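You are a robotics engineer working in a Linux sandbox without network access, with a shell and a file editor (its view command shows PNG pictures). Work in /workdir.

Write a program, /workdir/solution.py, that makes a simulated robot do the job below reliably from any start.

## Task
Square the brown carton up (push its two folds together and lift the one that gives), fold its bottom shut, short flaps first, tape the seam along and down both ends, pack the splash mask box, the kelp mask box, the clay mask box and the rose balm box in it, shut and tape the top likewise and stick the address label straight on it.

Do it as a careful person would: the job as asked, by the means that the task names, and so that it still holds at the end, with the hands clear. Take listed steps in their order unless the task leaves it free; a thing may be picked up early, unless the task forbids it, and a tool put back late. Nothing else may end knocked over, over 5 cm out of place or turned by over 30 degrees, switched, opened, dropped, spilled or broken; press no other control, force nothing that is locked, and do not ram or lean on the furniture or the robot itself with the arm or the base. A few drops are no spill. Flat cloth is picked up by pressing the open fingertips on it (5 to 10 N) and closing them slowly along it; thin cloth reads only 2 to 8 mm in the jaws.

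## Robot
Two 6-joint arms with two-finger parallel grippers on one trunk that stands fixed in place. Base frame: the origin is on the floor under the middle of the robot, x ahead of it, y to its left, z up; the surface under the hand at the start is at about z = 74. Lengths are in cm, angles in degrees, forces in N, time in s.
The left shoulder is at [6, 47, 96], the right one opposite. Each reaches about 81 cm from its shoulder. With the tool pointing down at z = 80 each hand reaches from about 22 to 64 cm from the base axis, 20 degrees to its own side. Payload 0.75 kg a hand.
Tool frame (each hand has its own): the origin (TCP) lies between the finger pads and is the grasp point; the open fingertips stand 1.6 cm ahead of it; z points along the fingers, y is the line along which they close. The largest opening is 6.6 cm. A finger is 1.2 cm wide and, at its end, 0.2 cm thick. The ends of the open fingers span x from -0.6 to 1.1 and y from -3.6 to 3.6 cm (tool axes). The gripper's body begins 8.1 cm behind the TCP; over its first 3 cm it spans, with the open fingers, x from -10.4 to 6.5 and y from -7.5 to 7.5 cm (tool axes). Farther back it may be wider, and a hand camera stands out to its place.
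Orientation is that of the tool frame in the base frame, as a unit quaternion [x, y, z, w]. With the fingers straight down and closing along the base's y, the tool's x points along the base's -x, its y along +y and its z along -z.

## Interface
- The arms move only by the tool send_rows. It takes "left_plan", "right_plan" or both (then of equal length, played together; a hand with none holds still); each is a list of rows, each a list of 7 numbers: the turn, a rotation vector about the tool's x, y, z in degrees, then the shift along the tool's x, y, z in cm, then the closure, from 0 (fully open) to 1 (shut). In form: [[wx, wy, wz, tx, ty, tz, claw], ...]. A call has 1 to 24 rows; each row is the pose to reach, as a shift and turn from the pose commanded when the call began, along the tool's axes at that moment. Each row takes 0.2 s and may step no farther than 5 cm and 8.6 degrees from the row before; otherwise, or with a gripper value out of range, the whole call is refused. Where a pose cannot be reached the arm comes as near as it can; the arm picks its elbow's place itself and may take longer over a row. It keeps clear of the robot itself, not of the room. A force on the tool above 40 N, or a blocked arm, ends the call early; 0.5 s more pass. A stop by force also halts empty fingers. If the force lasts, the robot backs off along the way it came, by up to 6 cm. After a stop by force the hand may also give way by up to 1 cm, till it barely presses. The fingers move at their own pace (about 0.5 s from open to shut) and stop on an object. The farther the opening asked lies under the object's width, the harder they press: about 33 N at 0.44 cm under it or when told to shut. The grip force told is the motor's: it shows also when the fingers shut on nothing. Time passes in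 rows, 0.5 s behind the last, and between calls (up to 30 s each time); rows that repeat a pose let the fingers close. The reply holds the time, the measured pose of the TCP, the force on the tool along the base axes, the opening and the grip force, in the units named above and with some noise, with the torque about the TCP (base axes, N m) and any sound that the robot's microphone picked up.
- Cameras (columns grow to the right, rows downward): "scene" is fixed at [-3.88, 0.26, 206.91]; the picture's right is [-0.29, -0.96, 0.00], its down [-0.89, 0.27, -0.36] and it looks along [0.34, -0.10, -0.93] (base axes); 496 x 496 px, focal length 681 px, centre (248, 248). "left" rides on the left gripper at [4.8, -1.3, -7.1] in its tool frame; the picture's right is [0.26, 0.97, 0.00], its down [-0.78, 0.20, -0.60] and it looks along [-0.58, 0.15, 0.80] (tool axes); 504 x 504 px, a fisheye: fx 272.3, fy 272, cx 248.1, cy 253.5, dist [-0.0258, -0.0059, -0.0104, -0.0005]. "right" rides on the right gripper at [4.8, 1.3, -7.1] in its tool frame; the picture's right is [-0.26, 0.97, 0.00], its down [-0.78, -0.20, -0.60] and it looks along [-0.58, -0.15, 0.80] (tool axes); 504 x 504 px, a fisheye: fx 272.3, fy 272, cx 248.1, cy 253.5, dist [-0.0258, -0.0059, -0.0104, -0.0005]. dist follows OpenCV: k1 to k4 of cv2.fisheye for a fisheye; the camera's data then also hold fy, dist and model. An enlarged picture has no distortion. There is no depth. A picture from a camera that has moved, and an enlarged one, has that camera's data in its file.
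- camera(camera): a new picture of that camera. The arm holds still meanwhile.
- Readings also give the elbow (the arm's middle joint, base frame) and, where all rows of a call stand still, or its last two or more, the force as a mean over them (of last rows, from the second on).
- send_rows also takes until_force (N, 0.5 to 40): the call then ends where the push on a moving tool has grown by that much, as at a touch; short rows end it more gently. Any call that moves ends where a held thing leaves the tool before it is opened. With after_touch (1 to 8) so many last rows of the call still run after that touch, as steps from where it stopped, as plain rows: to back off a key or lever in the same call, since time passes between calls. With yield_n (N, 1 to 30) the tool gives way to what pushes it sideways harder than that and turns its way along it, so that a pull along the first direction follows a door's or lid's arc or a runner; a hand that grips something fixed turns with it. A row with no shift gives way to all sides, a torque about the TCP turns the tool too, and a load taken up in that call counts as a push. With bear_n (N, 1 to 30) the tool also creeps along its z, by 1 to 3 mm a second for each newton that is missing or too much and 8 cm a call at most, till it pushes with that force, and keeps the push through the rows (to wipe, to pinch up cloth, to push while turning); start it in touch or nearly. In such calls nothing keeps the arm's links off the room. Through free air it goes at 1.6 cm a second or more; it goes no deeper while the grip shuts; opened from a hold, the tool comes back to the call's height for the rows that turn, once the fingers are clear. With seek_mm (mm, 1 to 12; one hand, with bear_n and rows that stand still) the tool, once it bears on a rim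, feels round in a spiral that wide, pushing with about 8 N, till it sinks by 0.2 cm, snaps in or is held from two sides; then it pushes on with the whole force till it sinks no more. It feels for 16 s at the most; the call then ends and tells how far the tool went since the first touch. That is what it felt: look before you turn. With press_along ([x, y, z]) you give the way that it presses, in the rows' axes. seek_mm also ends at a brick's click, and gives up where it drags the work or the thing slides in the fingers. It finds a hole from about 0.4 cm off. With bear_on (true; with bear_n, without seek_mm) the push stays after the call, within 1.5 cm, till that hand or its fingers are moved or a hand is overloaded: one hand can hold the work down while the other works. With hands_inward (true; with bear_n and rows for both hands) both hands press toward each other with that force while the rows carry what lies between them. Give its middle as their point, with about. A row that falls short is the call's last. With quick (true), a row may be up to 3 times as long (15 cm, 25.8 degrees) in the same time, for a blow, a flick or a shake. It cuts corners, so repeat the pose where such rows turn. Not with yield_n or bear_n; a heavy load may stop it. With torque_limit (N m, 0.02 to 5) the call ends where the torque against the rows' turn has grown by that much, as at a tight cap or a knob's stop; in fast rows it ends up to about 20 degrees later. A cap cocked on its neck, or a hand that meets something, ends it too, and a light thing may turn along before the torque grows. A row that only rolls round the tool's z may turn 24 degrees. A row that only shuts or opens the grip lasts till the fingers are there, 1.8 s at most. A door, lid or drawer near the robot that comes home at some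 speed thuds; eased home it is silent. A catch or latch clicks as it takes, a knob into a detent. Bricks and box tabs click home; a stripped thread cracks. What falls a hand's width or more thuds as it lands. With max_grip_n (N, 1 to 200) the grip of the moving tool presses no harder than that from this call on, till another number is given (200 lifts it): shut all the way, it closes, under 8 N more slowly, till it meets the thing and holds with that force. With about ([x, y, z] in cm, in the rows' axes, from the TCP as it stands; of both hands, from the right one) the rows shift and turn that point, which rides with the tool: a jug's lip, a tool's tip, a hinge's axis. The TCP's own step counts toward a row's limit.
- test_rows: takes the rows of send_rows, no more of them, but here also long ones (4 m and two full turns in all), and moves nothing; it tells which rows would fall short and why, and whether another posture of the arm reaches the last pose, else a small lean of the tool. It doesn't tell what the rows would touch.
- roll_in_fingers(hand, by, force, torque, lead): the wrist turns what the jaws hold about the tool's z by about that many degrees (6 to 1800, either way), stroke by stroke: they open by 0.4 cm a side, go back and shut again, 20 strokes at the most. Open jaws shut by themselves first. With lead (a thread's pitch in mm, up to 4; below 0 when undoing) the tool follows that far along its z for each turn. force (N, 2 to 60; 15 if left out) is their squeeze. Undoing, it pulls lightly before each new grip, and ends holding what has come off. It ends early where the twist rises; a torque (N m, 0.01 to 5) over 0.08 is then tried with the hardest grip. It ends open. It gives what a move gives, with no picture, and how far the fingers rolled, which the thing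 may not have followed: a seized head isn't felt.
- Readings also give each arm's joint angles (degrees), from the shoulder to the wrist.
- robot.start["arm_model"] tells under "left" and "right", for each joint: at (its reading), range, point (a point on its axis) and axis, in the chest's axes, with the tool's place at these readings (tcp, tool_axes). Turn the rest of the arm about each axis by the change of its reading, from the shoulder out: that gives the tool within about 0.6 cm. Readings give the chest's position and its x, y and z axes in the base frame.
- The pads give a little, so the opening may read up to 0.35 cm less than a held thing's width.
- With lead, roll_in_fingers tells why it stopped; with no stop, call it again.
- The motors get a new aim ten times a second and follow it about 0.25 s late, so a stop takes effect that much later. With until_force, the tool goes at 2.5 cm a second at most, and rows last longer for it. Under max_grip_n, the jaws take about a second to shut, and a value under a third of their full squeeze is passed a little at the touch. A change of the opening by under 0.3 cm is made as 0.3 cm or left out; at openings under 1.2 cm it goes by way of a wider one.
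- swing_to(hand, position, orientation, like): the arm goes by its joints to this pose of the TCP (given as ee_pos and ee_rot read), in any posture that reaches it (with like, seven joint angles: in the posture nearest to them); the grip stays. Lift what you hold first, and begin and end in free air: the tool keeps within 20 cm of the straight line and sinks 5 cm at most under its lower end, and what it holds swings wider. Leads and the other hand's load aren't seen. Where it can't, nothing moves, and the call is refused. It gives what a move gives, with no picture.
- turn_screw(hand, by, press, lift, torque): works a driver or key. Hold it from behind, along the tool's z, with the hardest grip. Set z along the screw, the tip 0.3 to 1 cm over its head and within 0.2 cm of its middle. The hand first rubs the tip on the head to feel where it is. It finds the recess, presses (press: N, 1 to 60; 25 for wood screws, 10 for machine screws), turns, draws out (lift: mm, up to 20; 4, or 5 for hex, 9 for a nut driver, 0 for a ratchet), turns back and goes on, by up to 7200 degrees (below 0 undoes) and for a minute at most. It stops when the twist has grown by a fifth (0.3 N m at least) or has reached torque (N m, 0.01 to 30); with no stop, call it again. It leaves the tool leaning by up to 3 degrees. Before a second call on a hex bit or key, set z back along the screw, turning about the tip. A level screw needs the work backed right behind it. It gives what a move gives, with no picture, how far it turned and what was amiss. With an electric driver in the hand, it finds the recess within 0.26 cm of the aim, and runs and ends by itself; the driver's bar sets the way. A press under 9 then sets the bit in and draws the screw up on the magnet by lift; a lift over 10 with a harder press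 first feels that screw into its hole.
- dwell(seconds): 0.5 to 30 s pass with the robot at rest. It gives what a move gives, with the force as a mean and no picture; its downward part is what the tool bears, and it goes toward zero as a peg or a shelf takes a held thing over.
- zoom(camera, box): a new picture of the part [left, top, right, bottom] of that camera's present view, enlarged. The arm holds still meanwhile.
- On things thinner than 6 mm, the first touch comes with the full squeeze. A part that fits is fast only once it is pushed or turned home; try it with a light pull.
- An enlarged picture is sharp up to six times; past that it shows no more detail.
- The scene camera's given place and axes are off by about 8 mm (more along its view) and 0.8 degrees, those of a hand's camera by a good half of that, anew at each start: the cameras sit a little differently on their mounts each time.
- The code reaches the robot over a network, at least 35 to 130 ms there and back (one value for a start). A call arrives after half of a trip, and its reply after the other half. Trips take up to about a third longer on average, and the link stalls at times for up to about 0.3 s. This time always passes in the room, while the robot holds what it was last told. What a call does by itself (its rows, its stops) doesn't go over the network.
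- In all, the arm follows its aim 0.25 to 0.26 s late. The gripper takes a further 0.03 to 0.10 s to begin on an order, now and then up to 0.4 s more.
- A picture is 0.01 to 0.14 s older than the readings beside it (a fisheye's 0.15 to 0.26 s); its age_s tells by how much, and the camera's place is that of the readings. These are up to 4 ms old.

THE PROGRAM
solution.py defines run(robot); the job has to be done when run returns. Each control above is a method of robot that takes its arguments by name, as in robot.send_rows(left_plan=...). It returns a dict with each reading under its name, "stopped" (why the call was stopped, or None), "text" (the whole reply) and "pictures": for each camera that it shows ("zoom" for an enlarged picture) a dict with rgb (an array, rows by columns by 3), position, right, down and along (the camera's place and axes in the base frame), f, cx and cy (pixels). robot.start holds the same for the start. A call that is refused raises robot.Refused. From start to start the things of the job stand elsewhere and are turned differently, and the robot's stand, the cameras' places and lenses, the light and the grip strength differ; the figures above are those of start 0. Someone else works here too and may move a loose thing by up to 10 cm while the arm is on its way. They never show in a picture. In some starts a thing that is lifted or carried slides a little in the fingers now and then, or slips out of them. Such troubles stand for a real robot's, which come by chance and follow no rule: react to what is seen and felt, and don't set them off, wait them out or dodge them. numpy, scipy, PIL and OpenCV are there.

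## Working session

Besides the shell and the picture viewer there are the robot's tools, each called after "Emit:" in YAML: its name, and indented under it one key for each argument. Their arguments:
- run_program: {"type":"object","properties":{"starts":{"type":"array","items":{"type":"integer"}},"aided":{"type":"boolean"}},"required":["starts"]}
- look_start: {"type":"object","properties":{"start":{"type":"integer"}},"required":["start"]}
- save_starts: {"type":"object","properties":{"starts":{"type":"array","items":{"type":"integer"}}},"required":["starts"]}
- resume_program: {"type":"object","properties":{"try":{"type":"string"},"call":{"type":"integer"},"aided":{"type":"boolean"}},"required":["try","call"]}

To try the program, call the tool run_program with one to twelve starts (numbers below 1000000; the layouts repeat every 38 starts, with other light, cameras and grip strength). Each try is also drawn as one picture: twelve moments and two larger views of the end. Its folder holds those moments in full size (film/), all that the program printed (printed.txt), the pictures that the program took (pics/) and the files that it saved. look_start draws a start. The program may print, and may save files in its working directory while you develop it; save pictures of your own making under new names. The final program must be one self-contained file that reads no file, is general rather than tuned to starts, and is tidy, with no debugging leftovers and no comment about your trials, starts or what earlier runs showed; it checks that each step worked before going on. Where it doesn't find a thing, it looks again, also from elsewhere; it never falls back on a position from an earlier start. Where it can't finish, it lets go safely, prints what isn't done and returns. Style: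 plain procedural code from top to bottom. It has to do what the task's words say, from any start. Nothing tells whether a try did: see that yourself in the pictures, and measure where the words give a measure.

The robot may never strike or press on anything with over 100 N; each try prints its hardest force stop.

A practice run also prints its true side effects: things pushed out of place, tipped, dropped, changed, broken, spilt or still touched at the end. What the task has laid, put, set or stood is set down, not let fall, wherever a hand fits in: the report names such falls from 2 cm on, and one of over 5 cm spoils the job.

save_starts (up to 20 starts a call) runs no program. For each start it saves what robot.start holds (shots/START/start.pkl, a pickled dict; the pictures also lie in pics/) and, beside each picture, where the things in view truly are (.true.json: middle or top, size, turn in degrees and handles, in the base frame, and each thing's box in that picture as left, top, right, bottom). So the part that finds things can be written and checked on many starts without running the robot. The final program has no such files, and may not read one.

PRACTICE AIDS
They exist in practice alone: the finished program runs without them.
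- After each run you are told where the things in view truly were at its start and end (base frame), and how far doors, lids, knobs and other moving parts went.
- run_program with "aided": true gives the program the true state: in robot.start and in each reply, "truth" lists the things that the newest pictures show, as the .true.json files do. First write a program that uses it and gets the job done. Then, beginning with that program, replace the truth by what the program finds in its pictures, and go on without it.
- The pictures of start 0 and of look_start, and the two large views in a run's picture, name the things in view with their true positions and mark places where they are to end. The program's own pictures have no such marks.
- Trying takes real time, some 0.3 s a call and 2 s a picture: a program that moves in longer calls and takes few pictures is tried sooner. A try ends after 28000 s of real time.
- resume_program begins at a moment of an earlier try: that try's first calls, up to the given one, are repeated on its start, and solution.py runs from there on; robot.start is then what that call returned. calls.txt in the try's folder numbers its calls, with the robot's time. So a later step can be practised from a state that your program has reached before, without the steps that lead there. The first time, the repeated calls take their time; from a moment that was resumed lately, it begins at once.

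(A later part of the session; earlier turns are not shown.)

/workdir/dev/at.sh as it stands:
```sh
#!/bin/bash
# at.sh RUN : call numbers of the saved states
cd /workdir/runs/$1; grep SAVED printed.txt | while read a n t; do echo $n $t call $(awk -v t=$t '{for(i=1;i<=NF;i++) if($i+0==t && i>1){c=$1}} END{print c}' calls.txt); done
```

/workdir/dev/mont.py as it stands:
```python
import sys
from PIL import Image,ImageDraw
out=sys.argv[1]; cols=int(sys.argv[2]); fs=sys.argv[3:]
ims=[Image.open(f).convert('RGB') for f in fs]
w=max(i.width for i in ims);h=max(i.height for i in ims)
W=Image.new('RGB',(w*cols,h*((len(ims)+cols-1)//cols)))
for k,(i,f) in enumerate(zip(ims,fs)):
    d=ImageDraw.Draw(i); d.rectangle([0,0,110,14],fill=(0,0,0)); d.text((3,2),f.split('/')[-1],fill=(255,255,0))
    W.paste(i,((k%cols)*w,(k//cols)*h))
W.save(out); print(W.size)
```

View /workdir/view/a.png

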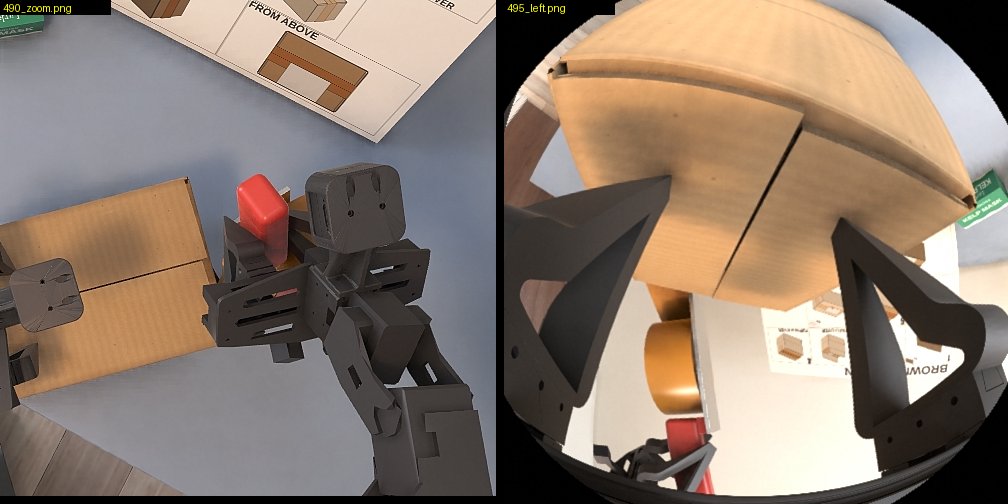

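```bash
cd /workdir; ls runs/066_*/pics/*.png | tail -4 | xargs python3 dev/mont.py view/a.png 4; for r in 061 062 063; do echo "== $r"; sed -n '/^def run/,$p' runs/${r}_*/solution.py; cut -c1-200 runs/${r}_*/printed.txt | sed 's/  */ /g' | head -32; done
```

```text
(2016, 504)
== 061
def run(robot):
    load(robot,'/workdir/runs/056_start24/state.pkl')
    h='right';top,d=g.top,g.d;n=np.cross(d,Z)
    P=lambda s,z,lean=0:gpose(top+d*s+Z*z,d,lean)
    move(h,push={h:Z*4});lean=-12
    goto(h,*P(-14,-5,lean),step=2);gun_fit('fit');goto(h,*P(-13.5,-5,lean),step=1)
    move(h,*P(-12.5,-5,lean),step=.5)
    for f in (2,4,6,8,10,12):
        move(h,push={h:Z*4+d*f},hold=3);where(f'f{f}')
    carton('c',('scene','left'))
    move(h,*P(-12.5,-3,lean),step=.5);where('rolled')
    move(h,*P(-15,-1,lean),step=1,push={h:Z*4});status(h)
    c=pic('scene');zoom_at(c,'scene',top-d*12,7);c=pic('left');zoom_at(c,'left',top-d*12,7)
fit 492.9 roller [ 53.44 -15.55 88.4 ] err [-0.3 0.11 -0.02] grip [-0.33 -0.05 0.01] rot [0.2 0. 0.5] axis [-0.51 -0.86 -0. ]
f2 499.0 roller [ 52.11 -14.96 87.57] err [ 0.02 0.04 -0.02] grip [0.02 0.07 0.02] rot [-0. 0.1 -0.1] axis [-0.5 -0.86 0. ]
 roller [-12.53 0.07 -5.3 ] phi 11.7 F [ 3.5 0.4 -4. ]
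f4 500.6 roller [ 52.36 -15.02 87.39] err [0.14 0.44 0.02] grip [0.09 0.09 0. ] rot [ 0.1 -0.1 1. ] axis [-0.5 -0.87 0. ]
 roller [-12.78 0.14 -5.48] phi 10.3 F [ 8.5 0.9 -2.5]
f6 502.1 roller [ 52.17 -15.09 87.39] err [0.18 0.65 0.24] grip [ 0.1 0.01 -0.01] rot [-1.7 -0.5 1.8] axis [-0.47 -0.88 0. ]
 roller [-12.65 -0.01 -5.49] phi 9.5 F [ 6.4 -1.6 -4.1]
f8 503.7 roller [ 52.34 -14.79 87.28] err [0.28 1.21 0.2 ] grip [ 0.14 0.04 -0.06] rot [ 1.2 -0.9 3.5] axis [-0.5 -0.87 0.01]
 roller [-12.65 0.33 -5.59] phi 7.9 F [ 7.1 -0.2 -3.2]
f10 505.3 roller [ 52.23 -14.85 87.23] err [0.32 1.99 0.38] grip [ 0.12 0. -0. ] rot [-0.3 -1.1 5.8] axis [-0.46 -0.89 0.02]
 roller [-12.58 0.22 -5.65] phi 5.7 F [ 2.3 -2.8 -4.6]
f12 506.8 roller [ 52.44 -14.82 87.09] err [0.43 2.55 0.62] grip [0.23 0. 0. ] rot [-1.2 -1.7 7.4] axis [-0.44 -0.9 0.02]
 roller [-12.75 0.35 -5.79] phi 4.4 F [ 7.2 -2.3 -4.3]
c 506.8 mid [41.3 -8.6 87.1] u [ 0.86 -0.51 -0. ] v [-0. 0. -1.] th 88.2 bf=90 bk=90 bl=90 br=90 tl=0 
 ! 508.6 {'heard': 'rip'}
rolled 508.6 roller [ 52.26 -15.12 89.38] err [0.42 3.06 1.26] grip [0.28 0.03 0.03] rot [-2.7 -3.4 8.6] axis [-0.4 -0.92 0.04]
 roller [-12.74 0.01 -3.49] phi 3.4 F [-1.4 -5.3 -6.3]
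 t510.3 r p[ 61.11 -19.36 110.41] e[ 0.05 -0.53 0.21] r[-0. -0.2 -0.3] F[-3.4 -1.6 -5. ] w2.16 g29.9 q[ 17. 43. 26. 32. 84. -35.] 
== 062
def run(robot):
    load(robot,'/workdir/runs/056_start24/state.pkl')
    h='right';top,d=g.top,g.d;n=np.cross(d,Z)
    P=lambda s,z,lean=0:gpose(top+d*s+Z*z,d,lean)
    move(h,push={h:Z*4});lean=-12
    goto(h,*P(-14,-5,lean),step=2);gun_fit('fit');goto(h,*P(-13.5,-5,lean),step=1)
    for f in (2,4,6,8):
        move(h,*P(-12.5,-5,lean),step=.5)
        move(h,push={h:Z*4+d*f},hold=2);take(robot.dwell(seconds=4));where(f'f{f}')
        move(h,*P(-12.5,-3.5,lean),step=.5);r=g.r.get('heard');where('rolled')
        if r: break
        move(h,*P(-13.5,-3.5,lean),push={h:Z*4});goto(h,*P(-13.5,-5,lean))
    move(h,*P(-12.5,-1,lean),step=.5,push={h:Z*4+d*2});where('up')
    move(h,*P(-12.8,1.5,lean),step=.7,push={h:Z*4});where('over')
    move(h,*P(-10,1.6,0),step=.7);where('on');move(h,*P(-9,1,5),step=.7,push={h:Z*1});where('on')
    for s in (-7,-5,-3): servo([{h:P(s,.9,5)}],8,step=.7);where(f's{s}')
    c=pic('left');zoom_at(c,'left',top-d*7,7)
    save()
fit 492.9 roller [ 53.44 -15.55 88.4 ] err [-0.3 0.11 -0.02] grip [-0.33 -0.05 0.01] rot [0.2 0. 0.5] axis [-0.51 -0.86 -0. ]
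f2 roller [-12.65 -0.13 -5.27] lean -11.1 skew [-1.6 0.1 0.3] axis -2.3 -0.1 F [ 5. -0.6 -4.2] e [-0.14 0.22 -0.15]
rolled roller [-12.5 0.18 -3.27] lean -11.1 skew [0.7 0. 0.1] axis -0.2 -0.1 F [-2.7 -2.8 -6.4] e [-0.27 0.24 0.47]
f4 roller [-12.53 -0.04 -5.81] lean -10.8 skew [-0.6 -0.2 0.7] axis -1.2 0.7 F [ 5.4 -1. -4.2] e [-0.23 0.44 -0.58]
rolled roller [-12.62 0. -3.82] lean -10.0 skew [-0.2 -0.2 1.4] axis -1.2 0.3 F [-1.8 -3.4 -5.9] e [-0.37 0.52 0.02]
f6 roller [-12.6 -0.05 -5.79] lean -9.5 skew [-2.4 -0.3 1.8] axis -3.8 0.1 F [ 6.5 -1.2 -3.3] e [-0.48 0.79 -0.42]
 ! 530.0 {'heard': 'rip'}
rolled roller [-12.64 0.33 -3.9 ] lean -8.7 skew [ 0.9 -0.1 2.7] axis -1.0 0.2 F [-1.8 -3.8 -6.6] e [-0.6 0.94 0.13]
up roller [-12.7 0.01 -1.49] lean -8.7 skew [-1.3 -0.3 3. ] axis -2.8 0.3 F [-3.4 -3. -6.6] e [-0.57 0.86 0.06]
over roller [-13.12 -0.39 1.15] lean -10.5 skew [-0.5 -0.5 1.5] axis -0.5 0.4 F [-3.9 -1.1 -6.3] e [-0.11 0.04 0.09]
on roller [-10.06 0.14 1.2 ] lean 0.9 skew [-0.4 -0.6 0.6] axis -0.6 0.4 F [4.3 2.2 0.2] e [-0.2 0.38 0.04]
 ! 537.9 {'heard': 'snap, rip'}
on roller [-9.36 -0.03 1.12] lean 6.0 skew [ 0.3 -0.8 0.2] axis 0.7 -0.0 F [4.9 1. 4.2] e [-0.12 -0.03 0.7 ]
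 ! 539.2 {'heard': 'rip'}
s-7 roller [-7.83 -0.14 1.18] lean 6.7 skew [-0.9 -0.8 0.1] axis -0.3 -0.1 F [2.8 1.6 6.4] e [-0.04 -0.21 0.86]
 ! 540.6 {'heard': 'rip'}
s-5 roller [-6.12 -0.3 1.15] lean 7.2 skew [-2. -0.9 0.4] axis -1.5 0.1 F [2.8 0.1 8.1] e [ 0.02 -0.31 0.88]
 ! 542.0 {'heard': 'rip'}
s-3 roller [-4.14 -0.3 1.13] lean 7.4 skew [-0.1 -1.2 0.8] axis 0.1 0.2 F [2.5 0.6 9.8] e [-0.07 -0.26 0.87]
SAVED state 542.0
== 063
def run(robot):
    load(robot,'/workdir/runs/062_start24/state.pkl')
    h='right';top,d=g.top,g.d;n=np.cross(d,Z)
    P=lambda s,z,lean=0:gpose(top+d*s+Z*z,d,lean)
    for s in (-1,1,2.5): servo([{h:P(s,.9,5)}],8,step=.7);where(f's{s}')
    carton('a');status('left')
    L='left';p,T=g.des[L]
    move(L,p+Z*3+d*1,push={L:np.zeros(3)},step=1);carton('left off');pic('left')
    T2=frame(-Z-n*.9,y=d)
    for Tt in (T2,T2@FLIP): print([q.round(0) for q in ik(L,top+n*6+d*3+Z*1.2,Tt)],joints(L))
    eye=top+n*22-d*16+Z*6
    move(L,p+Z*6+d*3+n*8)
    for e,tg in ((top+n*20-d*14+Z*8,top-d*11-Z*1),):
        p2,T3=cam_pose(L,e,tg,Z);print(p2,[q.round(0) for q in ik(L,p2,T3)])
    c=pic('left');save()
 ! 543.6 {'heard': 'rip'}
s-1 543.6 roller [-2.13 -0.07 1.14] lean 7.3 skew [ 2.7 -1.4 0.7] F [2.4 0.4 9.7] e [-0. -0.24 0.93]
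 ! 545.0 {'heard': 'rip'}
s1 545.0 roller [-0.28 -0.27 1.13] lean 7.4 skew [-0.3 -1.5 0.8] F [ 2. -0.2 9.6] e [ 0.03 -0.32 0.93]
 ! 546.4 {'heard': 'rip'}
s2.5 546.4 roller [ 1.46 -0.23 1.16] lean 6.9 skew [ 0.8 -1.6 0.4] F [ 3.2 0. 11. ] e [-0.02 -0.24 0.96]
a 546.4 mid [41.3 -8.6 87.1] u [ 0.86 -0.51 -0. ] v [-0. 0. -1.] th 88.2 bf=90 bk=90 bl=90 br=90 tl=0 
 t546.4 l p[35.55 -5.22 94.69] e[ 0.09 -0.11 0.93] r[-1.1 -0.6 -0.2] F[-0.8 -0.3 17.1] w6.55 g0.1 q[ 66. 34. 68. -22. 53. 45.] 
left off 548.0 mid [41.3 -8.5 87.1] u [ 0.86 -0.52 -0. ] v [-0. 0. -1.] th 88.2 bf=90 bk=90 bl=90 br=90 tl=0 
[array([41., 50., 44., 42., 80., 96.]), array([ 41., 50., 44., -138., -80., -84.])] [ 67. 31.7 67.6 -21.4 57.8 44.3]
[array([ 41., 50., 44., 42., 80., -84.]), array([ 41., 50., 44., -138., -80., 96.])] [ 67. 31.7 67.6 -21.4 57.8 44.3]
[58.45 -4.77 97.6 ] []
SAVED state 549.5
```

View /workdir/view/a.png

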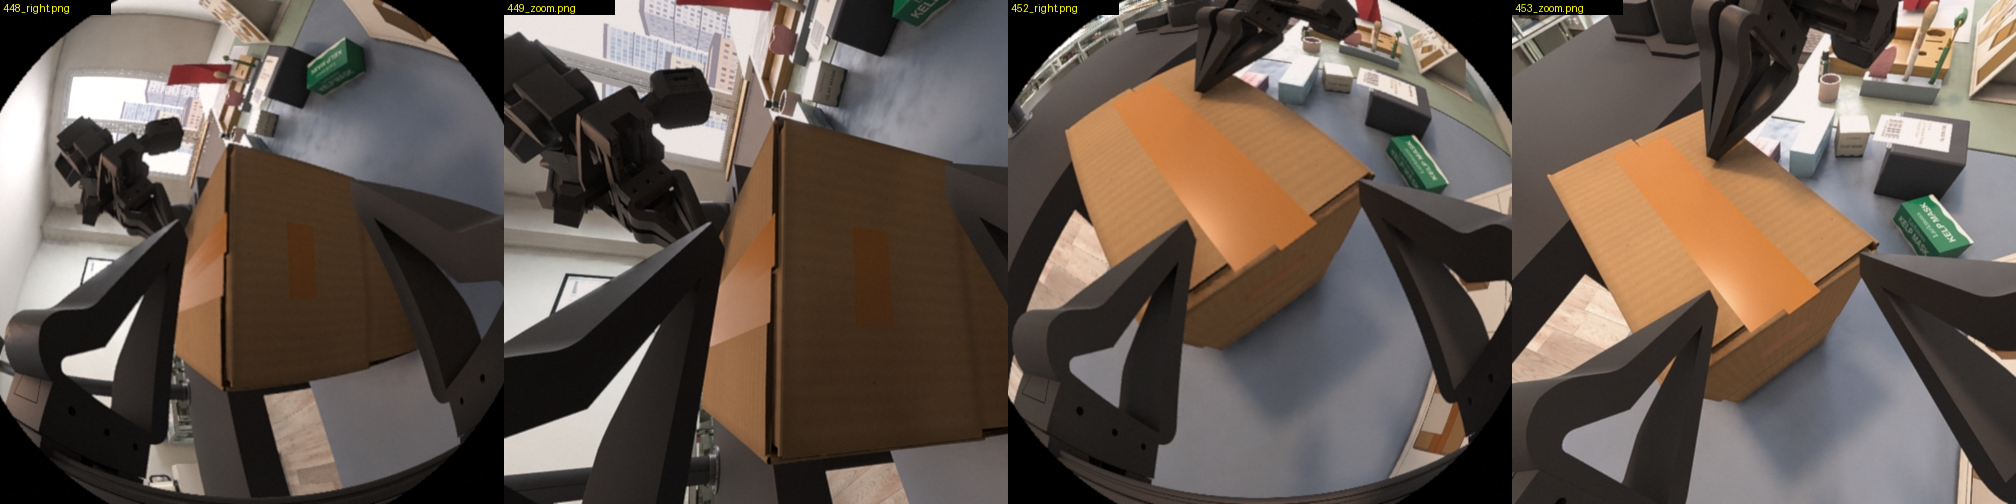

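```bash
cd /workdir; wc -l src/*.py dev/*
```

```text
   365 src/a_motion.py
   297 src/b_vision.py
   128 src/c_fit.py
   243 src/d_things.py
   140 src/e_boxes.py
   176 src/f_carton.py
    49 src/g_flaps.py
   130 src/h_tape.py
     3 dev/at.sh
    85 dev/ba.py
    37 dev/choose.py
     8 dev/col.py
  1587 dev/core.py
    59 dev/dev.py
    20 dev/fitk.py
    19 dev/hand.py
    23 dev/io2.py
    14 dev/kfit.py
    47 dev/kin.py
     2 dev/l.sh
     4 dev/last.sh
    23 dev/lay.py
   330 dev/lib.py
    22 dev/maps.py
     3 dev/mk.sh
    10 dev/mont.py
    20 dev/mont0.py
    33 dev/off.py
    24 dev/search1.py
    10 dev/search2.py
     6 dev/tape_util.py
  3917 total
```

```bash
cd /workdir; cat src/a_motion.py
```

```text
"""Sets a flat carton up, tapes its bottom, packs four boxes, tapes its top and labels it.

Lengths are in cm, angles in degrees, forces in N. All places are true places in the base frame:
the joints' zero errors and the cameras' mounts are measured first and allowed for from then on.
"""
from types import SimpleNamespace

import cv2
import numpy as np
from scipy.sparse import coo_matrix
from scipy.sparse.csgraph import connected_components
from scipy.linalg import block_diag
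from scipy.spatial import ConvexHull
from scipy.spatial.transform import Rotation

X, Y, Z = np.eye(3)
TABLE = 74.0
SIDE = {'left': 1, 'right': -1}
HANDS = tuple(SIDE)
OTHER = {'left': 'right', 'right': 'left'}
S = SimpleNamespace()  # what the program knows at the moment


class Failed(Exception):
    """A step that can't be finished."""


# ---------------------------------------------------------------- geometry

def vec(*values):
    return np.array(values, float)


def norm(v):
    return float(np.linalg.norm(v))


def unit(v):
    return v / np.linalg.norm(v, axis=-1, keepdims=True)


def sin(angle):
    return np.sin(np.radians(angle))


def cos(angle):
    return np.cos(np.radians(angle))


def wrap(angle, period=360):
    return (angle + period / 2) % period - period / 2


def heading(yaw):
    return vec(cos(yaw), sin(yaw), 0)


def yaw_of(v):
    return float(np.degrees(np.arctan2(v[1], v[0])))


def turn(rotvec):
    return Rotation.from_rotvec(rotvec, degrees=True).as_matrix()


def rotvec(matrix):
    return Rotation.from_matrix(matrix).as_rotvec(degrees=True)


def about_y(angle):
    c, s = cos(angle), sin(angle)
    return np.array([[c, 0, s], [0, 1, 0], [-s, 0, c]])


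def about_z(angle):
    c, s = cos(angle), sin(angle)
    return np.array([[c, -s, 0], [s, c, 0], [0, 0, 1]])


def tool(along, x):
    """The tool's axes with the fingers pointing `along` and the camera's side toward `x`."""
    z = unit(along)
    y = unit(np.cross(z, x))
    return np.column_stack([np.cross(y, z), y, z])


def jaws(along, y):
    """The tool's axes with the fingers pointing `along` and closing along `y`."""
    return tool(along, np.cross(y, along))


def by_tip(tip, axes):
    """The tool's pose that puts the middle of the fingertips at `tip`."""
    return tip - axes @ TIP, axes


# ---------------------------------------------------------------- the arms

TIP = vec(0.25, 0, 1.6)
UPPER, FORE, WRIST = vec(5.95, 0, 30), 30.0, 20.0
REACH = norm(UPPER) + FORE
LIMITS = np.array([[-175, 175], [-104, 70], [2, 178], [-175, 175], [12, 126], [-175, 175]])
FRICTION = vec(0.33, 0.68, 0.52, 0.25, 0.25, 0.35)  # how far each joint trails its aim
STIFFNESS = vec(1.4, 5.4, 4.5, 0.68, 1.6, 0.4)  # N m a degree


def shoulder(hand):
    return vec(6, 47 * SIDE[hand], 96)


def chain(hand, q):
    """The tool's pose, the joints' axes and a point on each axis."""
    s, base = -SIDE[hand], shoulder(hand)
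    r1 = about_z(s * q[0])
    elbow = base + r1 @ about_y(q[1]) @ UPPER
    r3 = r1 @ about_y(q[1] + q[2])
    wrist = elbow + r3[:, 2] * FORE
    r4 = r3 @ about_z(s * q[3])
    axes = r4 @ about_y(q[4]) @ about_z(s * q[5])
    return ((wrist + axes[:, 2] * WRIST, axes),
            np.array([s * Z, r1[:, 1], r1[:, 1], s * r3[:, 2], r4[:, 1], s * axes[:, 2]]),
            np.array([base, base, elbow, wrist, wrist, wrist]))


def forward(hand, q):
    return chain(hand, q)[0]


def slack(hand, pose):
    """How much farther the arm could stretch at this pose."""
    return REACH - norm(pose[0] - WRIST * pose[1][:, 2] - shoulder(hand))


def inverse(hand, pose):
    """The joint angles, with the wrist bent the usual way; an arm that falls short is stretched."""
    s, upper = -SIDE[hand], norm(UPPER)
    w = pose[0] - WRIST * pose[1][:, 2] - shoulder(hand)
    d = min(norm(w), REACH - 0.5)
    crank = np.arctan2(UPPER[0], UPPER[2])
    q2 = np.arctan2(norm(w[:2]), w[2]) - np.arccos((upper ** 2 + d * d - FORE ** 2) / (2 * upper * d))
    q3 = np.arccos((d * d - upper ** 2 - FORE ** 2) / (2 * upper * FORE))
    m = (about_z(yaw_of(w)) @ about_y(np.degrees(q2 + q3))).T @ pose[1]
    return np.degrees([s * np.arctan2(w[1], w[0]), q2 - crank, q3 + crank, s * np.arctan2(m[1, 2], m[0, 2]),
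                       np.arccos(np.clip(m[2, 2], -1, 1)), s * np.arctan2(m[2, 1], -m[2, 0])])


def leeway(hand, poses):
    """How far the arm keeps from its limits on the way through these poses; 5 degrees count as 1 cm."""
    path = poses[:1] + [p for a, b in zip(poses, poses[1:]) for p in between(a, b, count_steps(a, b, 12, 25))]
    q = np.array([inverse(hand, pose) for pose in path])
    if np.abs(np.diff(q, axis=0)).max(initial=0) > 100:
        return -10
    return min((q - LIMITS[:, 0]).min() / 5, (LIMITS[:, 1] - q).min() / 5, *(slack(hand, pose) for pose in path))


def leaning(hand, tip, axes):
    """The pose with the fingertips at `tip`, leant toward the shoulder as far as the reach asks for."""
    pivot = unit(np.cross(axes[:, 2], tip - shoulder(hand)))
    for angle in range(26):
        pose = by_tip(tip, turn(angle * pivot) @ axes)
        if slack(hand, pose) > 2.5:
            break
    return pose


def levers(hand, q):
    """How the hand's working point shifts (m) for a radian of each joint."""
    (place, axes), joint_axes, points = chain(hand, q)
    return np.cross(joint_axes, place + axes @ S.point[hand] - points) / 100


def read_joints(hand, reply):
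    return np.delete(np.array(reply[hand + '_joint angles'], float), 2)


def read_pose(hand, reply):
    return vec(*reply[hand + '_ee_pos']), Rotation.from_quat(reply[hand + '_ee_rot']).as_matrix()


def true_pose(hand, reply, zero):
    """Where the tool is, given the joints' zero errors."""
    q = read_joints(hand, reply)
    (p, axes), (p0, axes0), (p1, axes1) = read_pose(hand, reply), forward(hand, q), forward(hand, q + zero)
    return p + p1 - p0, axes1 @ axes0.T @ axes


def joints(hand):
    return read_joints(hand, S.reply) + S.zero[hand]


def pose_of(hand):
    return true_pose(hand, S.reply, S.zero[hand])


def tip_of(hand):
    place, axes = pose_of(hand)
    return place + axes @ TIP


def lag(hand):
    """How far the hand's working point is from its aim."""
    place, axes = pose_of(hand)
    return S.aim[hand][0] - place + (S.aim[hand][1] - axes) @ S.point[hand]


def width(hand):
    return S.reply[hand + '_width']


def take(reply):
    S.reply = reply
    S.heard += reply.get('heard') or ''


def begin(robot):
    S.robot, S.reply, S.heard = robot, robot.start, ''
    S.zero = {hand: np.zeros(6) for hand in HANDS}
    S.mount = {camera: np.zeros(6) for camera in HANDS + ('scene',)}
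    S.claw, S.point = {hand: 0.0 for hand in HANDS}, {hand: TIP for hand in HANDS}
    S.load, S.hold, S.packed = {hand: [] for hand in HANDS}, {}, []
    S.aim, S.order, S.lead, S.push = {}, {}, {}, {}
    for hand in HANDS:
        forget(hand)


def forget(hand):
    """Takes the hand's present pose for its aim."""
    S.aim[hand], S.order[hand] = pose_of(hand), read_pose(hand, S.reply)
    S.lead[hand], S.push[hand] = np.zeros(6), np.zeros(3)


def order_for(hand, q, lead, push):
    """The pose to command so that the soft joints come to q while the working point gives that push."""
    return forward(hand, q - S.zero[hand] + lead + levers(hand, q) @ push / STIFFNESS)


def between(a, b, n):
    swing = rotvec(b[1] @ a[1].T)
    return [(a[0] + (b[0] - a[0]) * k / n, turn(swing * k / n) @ a[1]) for k in range(1, n + 1)]


def count_steps(a, b, step, angle):
    return max(1, int(np.ceil(max(norm(b[0] - a[0]) / step, norm(rotvec(b[1] @ a[1].T)) / angle) - 1e-6)))


def send(paths, claws=None, pushes=None, **options):
    """Plays a list of poses for each hand together; pushes are eased in. False if it was stopped."""
    n = max(len(path) for path in paths.values())
    S.claw.update(claws or {})
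    rows = {hand: [] for hand in paths}
    last = {hand: (inverse(hand, S.aim[hand]), S.order[hand]) for hand in paths}
    for k in range(n):
        now = {}
        for hand, path in paths.items():
            q = inverse(hand, path[min(k, len(path) - 1)])
            S.lead[hand] = np.clip(S.lead[hand] + 3 * (q - last[hand][0]), -FRICTION, FRICTION)
            if pushes and hand in pushes:
                S.push[hand] = S.push[hand] + (pushes[hand] - S.push[hand]) / (n - k)
            now[hand] = q, order_for(hand, q, S.lead[hand], S.push[hand])
        parts = max(count_steps(last[hand][1], now[hand][1], 4.9, 8.5) for hand in paths)
        for hand in paths:
            rows[hand] += between(last[hand][1], now[hand][1], parts)
        last = now
    for first in range(0, len(next(iter(rows.values()))), 24):
        plans = {}
        for hand in paths:
            (place, axes), part = S.order[hand], rows[hand][first:first + 24]
            plans[hand + '_plan'] = [[*rotvec(axes.T @ a).tolist(), *(axes.T @ (p - place)).tolist(),
                                      float(S.claw[hand])] for p, a in part]
            S.order[hand] = part[-1]
        take(S.robot.send_rows(**plans, **options))
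        if S.reply['stopped'] or any('out of reach' in key for key in S.reply):
            for hand in HANDS:
                forget(hand)
            return False
    S.aim.update({hand: path[-1] for hand, path in paths.items()})
    return True


def move(goals, step=4.0, angle=7.0, hold=0, **options):
    """Moves the hands together on straight lines; each goal is a pose or a list of poses."""
    goals = {hand: goal if isinstance(goal, list) else [goal] for hand, goal in goals.items()}
    paths = {hand: [S.aim[hand]] for hand in goals}
    for poses in zip(*goals.values()):
        n = max(count_steps(path[-1], pose, step, angle) for path, pose in zip(paths.values(), poses))
        for path, pose in zip(paths.values(), poses):
            path += between(path[-1], pose, n)
    return send({hand: path[1:] + path[-1:] * hold for hand, path in paths.items()}, **options)


def shifted(pose, by):
    return pose[0] + by, pose[1]


def shift(hand, by, **options):
    return move({hand: shifted(S.aim[hand], by)}, **options)


def grip(hand, claw):
    send({hand: [S.aim[hand]]}, {hand: claw})


def dwell(seconds):
    take(S.robot.dwell(seconds=seconds))


def settle(*hands, within=0.15, tries=3):
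    """Takes up the lag of hands that stand in free air."""
    for _ in range(tries):
        off = [hand for hand in hands if norm(lag(hand)) > within
               or norm(rotvec(S.aim[hand][1] @ pose_of(hand)[1].T)) > 0.8]
        if not off:
            return
        for hand in off:
            q = inverse(hand, pose_of(hand))
            S.order[hand] = order_for(hand, q, S.lead[hand], S.push[hand])
            rest = inverse(hand, S.aim[hand]) - q
            S.lead[hand] = np.where(np.abs(rest) > 0.08, FRICTION * np.sign(rest), S.lead[hand])
        send({hand: [S.aim[hand]] for hand in off})


def go(goals, **options):
    """Moves through free air and ends on the spot."""
    if not move(goals, **options):
        raise Failed('a hand met something on its way')
    settle(*goals)


def needed_push(hand, most):
    """The push that would take up the hand's lag."""
    arm = levers(hand, joints(hand))
    give = 100 * arm.T @ np.diag(np.radians(1 / STIFFNESS)) @ arm
    push = S.push[hand] + 0.8 * np.linalg.solve(give + 0.08 * np.eye(3), lag(hand))
    return push * min(1, most / (norm(push) + 1e-9))


def work(goals, most, step=1.0, angle=5.0):
    """Follows lists of poses against a load, with the push that it takes but `most` at the most."""
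    for poses in zip(*goals.values()):
        if not move(dict(zip(goals, poses)), step, angle, pushes={h: needed_push(h, most) for h in goals}):
            return False
    return True


def ease(*hands):
    """Takes the push off."""
    send({hand: [S.aim[hand]] * 2 for hand in hands}, pushes={hand: np.zeros(3) for hand in hands})


def joint_path(hand, postures):
    """The poses on the way from the hand's aim through these postures, straight in the joints."""
    path, a = [], inverse(hand, S.aim[hand])
    for b in postures:
        n, part = 0, None
        while not part or any(count_steps(p, q, 4.2, 7.5) > 1 for p, q in zip(part, part[1:])):
            n += 1 + n // 4
            part = [forward(hand, a + (b - a) * k / n) for k in range(n + 1)]
        path, a = path + part[1:], b
    return path


def swing(postures):
    """Goes through free air by the joints; each hand has a list of postures."""
    if not send({hand: joint_path(hand, own) for hand, own in postures.items()}):
        raise Failed('a hand met something on its way')
```

```bash
cd /workdir; cat src/h_tape.py; cat dev/dev.py; cat dev/mk.sh; cat dev/l.sh
```

```text
# ---------------------------------------------------------------- the tape gun

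HANDLE, HANDLE_SIZE, GUN_WEIGHT = vec(-8.6, -2.7, -0.7), 2.2, 4
TOP, END = HINGE[0] + CARD / 2, LENGTH / 2 + CARD


def gun_grip(frame):
    """The right hand's pose on the handle, as slanted as the wrist allows."""
    poses = [attach(frame, (HANDLE, about_z(skew) @ about_y(-slant) @ tool(-Z, X)))
             for slant in range(30, -1, -3) for skew in (0, 3, -3, 6, -6)]
    for pose in poses:
        if leeway('right', [shifted(pose, 16 * Z), pose]) > 0.5:
            return pose
    raise Failed('the tape gun is out of reach')


def held_gun(change=np.zeros(6)):
    """The gun's pose in the right hand, turned about the handle and shifted by that change."""
    place, axes = attach(pose_of('right'), invert(S.hold['right']))
    turned = axes @ turn(change[:3])
    return place + axes @ (HANDLE + change[3:]) - turned @ HANDLE, turned


def hold_gun(frame):
    S.hold['right'] = attach(invert(frame), pose_of('right'))
    place, axes = invert(S.hold['right'])
    S.load['right'], S.point['right'] = placed(GUN, place, axes), place + axes @ ROLLER


def see_gun(views, droops=(0,), spread=(3, 4, 3, 0.4, 0.1, 0.3)):
    """Measures how the gun sits in the hand."""
    x, support = max((fit(lambda x: placed(GUN, *held_gun(x)), (0, droop, 0, 0, 0, 0), spread, views, others())
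                      for droop in droops), key=lambda result: result[1])
    log('  gun fit', x, '%.2f' % support)
    if support > GUN_FOUND:
        hold_gun(held_gun(x))
    return support > GUN_FOUND


GUN_FOUND = 0.3


def roller_pose(frame, spot, lean):
    """The right hand's pose that puts the roller at a spot of the carton; the gun leans forward by `lean`."""
    axes = frame[1] @ about_y(-lean) @ np.column_stack([-Z, X, -Y])
    return attach((frame[0] + frame[1] @ spot - axes @ ROLLER, axes), S.hold['right'])


def roller_spot(frame):
    place, axes = held_gun()
    return frame[1].T @ (place + axes @ ROLLER - frame[0])


def take_gun():
    park('left')
    grip('right', 0)
    travel('right', shifted(gun_grip(on_table('gun', S.spot['gun'])), 10 * Z))
    confirm('gun', glance(on_table('gun', S.spot['gun'])[0], 22, 'right'))
    frame = on_table('gun', S.spot['gun'])
    pose = gun_grip(frame)
    travel('right', shifted(pose, 6 * Z))
    settle('right')
    go({'right': pose}, step=1.5)
    grip('right', 1)
    status('right','gripped')
    hold_gun(frame)
    del S.parts['gun']
    move({'right': shifted(pose, 16 * Z)}, step=2, pushes={'right': GUN_WEIGHT * Z})
    slant = np.degrees(np.arccos(-pose[1][2, 2]))
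    hold_gun(held_gun(vec(0, 44 - slant, 0, 0, 0, 0)))


def show_gun(frame):
    """Hangs the gun beyond the carton's end and measures it there."""
    travel('right', roller_pose(frame, vec(END + 8, 0, TOP + 4), -10))
    head, views = held_gun()[0], []
    for side in (-45, 15):
        travel('left', watching('left', head, 32, 6, side))
        views += glance(head, 22, 'left')
    S.views=views
    return see_gun(views, range(-20, 21, 5))


def holding_pose(frame, height=0.0):
    """The left hand's open fingertips on both long flaps."""
    return by_tip(frame[0] + frame[1] @ vec(-6.5, 0, TOP + 0.5 + height), frame[1] @ tool(0.6 * X - Z, -X))


def steadying_pose(frame, height=0.0):
    """The left hand's shut fingertips on the far long flap, beside the tape."""
    return by_tip(frame[0] + frame[1] @ vec(-3, 5.6, TOP + 0.5 + height), frame[1] @ tool(vec(0.4, -1.05, -1), Y))


def hold_flaps(frame):
    grip('left', 0)
    travel('left', holding_pose(frame, 8))
    go({'left': holding_pose(frame, 5.5)})
    work({'left': [holding_pose(frame, height) for height in (4.5, 3.5, 2.5, 1.5, 0.7, 0)]}, 16)
    move({'left': holding_pose(frame)}, hold=2, pushes={'left': -16 * Z})
    return lag('left')[2] > -0.6


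ROUND = ROLLER_RADIUS + 0.8  # the radius of the roller's way round the carton's edges
EDGE = vec(END + ROLLER_RADIUS - ROUND, 0, TOP + ROLLER_RADIUS - ROUND)


def seam_spot(way):
    """Where the roller is, and the card's outward normal, at a distance along the seam from its middle."""
    s, over = np.sign(way), max(abs(way) - EDGE[0], 0)
    angle = min(np.degrees(over / ROUND), 90)
    normal = vec(-s * sin(angle), 0, cos(angle))
    return vec(-s * min(abs(way), EDGE[0]), 0, EDGE[2] - max(over - ROUND * np.pi / 2, 0)) + ROUND * normal, normal


CORNER = EDGE[0] + ROUND * np.pi / 2
LEG = CORNER + 4.4


def roll(frame, way, lean, press, drag=0, out=0):
    """Takes the roller to a point of the seam, and follows the card's give by the hand's lag."""
    spot, normal = seam_spot(way)
    push = frame[1] @ (drag * np.cross(normal, Y) - press * normal) + GUN_WEIGHT * Z
    done = move({'right': roller_pose(frame, spot + out * normal + S.give, lean)}, step=1.2, angle=4, pushes={'right': push})
    if press:
        sunk = lag('right') @ frame[1] @ normal
        S.give = np.clip(S.give @ normal - 0.7 * sunk, -2.5, 1) * normal
    where('%.1f %d' % (way, lean))
    return done


# ======== dev only
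import pickle,time,os
np.set_printoptions(precision=2,suppress=True,linewidth=170)
def save(name='state'):
    dwell(.5);pickle.dump({k:v for k,v in S.__dict__.items() if k not in ('robot','reply')},open(name+'.pkl','wb'));print('SAVED',name,S.reply['t'])
def load(robot,path):
    S.__dict__.update(pickle.load(open('/workdir/runs/'+path+'.pkl','rb')));S.robot=robot;S.reply=robot.start
    S.point=getattr(S,'point',{h:TIP for h in HANDS})
    if 'left_ee_pos' not in S.reply: dwell(.5)
def slim(v):
    return SimpleNamespace(**{k:x for k,x in v.__dict__.items() if k not in ('tone','depth')})
def truth(cams=('scene',)):
    t={}
    for c in cams: t.update({k['name']:k for k in S.robot.camera(camera=c).get('truth') or []})
    return t
def log(*a):
    with open('log.txt','a') as f: print(*a,file=f)
def tell(tag='',cams=('scene',)):
    t=truth(cams);o=[]
    for n,v in t.items():
        w=n.split()
        if n=='brown carton': o.insert(0,f"C{v['centre']}y{v['yaw']:.0f}t{v['tilt']}")
        elif n.startswith('brown carton') and 'now' in v and abs(v['now'])>1.5: o.append(''.join(k[0] for k in [w[2].replace('back','k')]+w[3:])+f"={v['now']:.0f}")
    log(tag,S.reply['t'],' '.join(o[:1]+sorted(o[1:])))
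def status(h,tag=''):
    log(f"{tag} t{S.reply['t']} {h[0]} tip{tip_of(h)} lag{lag(h)} r{rotvec(pose_of(h)[1]@S.aim[h][1].T).round(1)} push{S.push[h].round(1)} F{vec(*S.reply[h+'_contact_force'])} w{width(h)} q{joints(h).round(0)}",(S.reply['stopped'] or '')[:30])
_take=take
def take(r):
    _take(r)
    odd={k:v for k,v in r.items() if k not in ('text','pictures','truth','t') and v is not None and not any(w in k for w in ('ee_','force','torque','width','joint','elbow','chest','still press','stops so far','stopped in'))}
    if odd and odd!={'heard':'rip'}: log('  !',r['t'],str(odd)[:170])
_fit=fit
def fit(*a,**k):
    r=_fit(*a,**k);S.last_fit=r;return r
_confirm=confirm
def confirm(name,views):
    x=S.spot[name];ok=_confirm(name,views);log('confirm',S.reply['t'],name[:6],ok,S.spot[name],'d',S.spot[name]-x,'%.2f'%S.last_fit[1]);return ok
_see=see_carton
def see_carton(*a,**k):
    _see(*a,**k);log('see',S.reply['t'],S.spot['carton'],'corner %.1f'%S.corner,np.round(S.upper),'%.2f'%S.last_fit[1]);tell('   true')
def true_gun(t):
    from scipy.optimize import least_squares
    d=vec(*t['handles'][0])-vec(*t['centre'])
    def res(w):
        M=turn(w);A=M[:,0];y=heading(t['yaw'])
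        return np.r_[(M@vec(-9.34,-1.7,0)-d)/.05,(np.degrees(np.arccos(np.clip(M[2,2],-1,1)))-t['tilt'])/.3,(A[0]*y[1]-A[1]*y[0])/(.005*np.hypot(*A[:2])+.002)]
    M=turn(least_squares(res,rotvec(held_gun()[1])).x)
    return vec(*t['centre'])+M@vec(3.15,.77,0),M
def where(tag='',cams=('scene','right','left')):
    t={}
    for c in cams:
        t.update(truth((c,)))
        if 'red tape gun' in t and 'brown carton inside top' in t: break
    if 'brown carton inside top' in t: k=t['brown carton inside top'];S.true_frame=vec(*k['centre'][:2],74+STANCES[S.stance]),about_z(carton_frame()[1][0,0]*0+S.spot['carton'][2]+wrap(k['yaw']-S.spot['carton'][2],180))
    if 'red tape gun' not in t: return log(tag,'no truth')
    c,M=true_gun(t['red tape gun']);F=getattr(S,'true_frame',carton_frame());r=F[1].T@(c+M@ROLLER-F[0]);G=F[1].T@M;f=carton_frame()
    log(tag,S.reply['t'],'true',r.round(1),'lean %.0f'%np.degrees(np.arctan2(G[0,0],-G[2,0])),'axis',G[:,2],'mine',roller_spot(f).round(1),'F',(f[1].T@vec(*S.reply['right_contact_force'])).round(1),'lag',(f[1].T@lag('right')).round(1),'w',width('right'),S.heard[-8:]);S.heard=''
#!/bin/bash
# usage: mk.sh < experiment
cd /workdir; cat src/*.py dev/dev.py > dev/core.py; cat dev/core.py - > solution.py; python3 -m py_compile solution.py; python3 -m pyflakes solution.py 2>/dev/null | grep -i undefined
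#!/bin/bash
cd /workdir; r=${1:-$(ls -d runs/* | tail -1)}; cat $r/log.txt | sed 's/np.float64//g; s/  */ /g; s/\[ /[/g'; dev/at.sh $(basename $r); tail -1 $r/calls.txt
```

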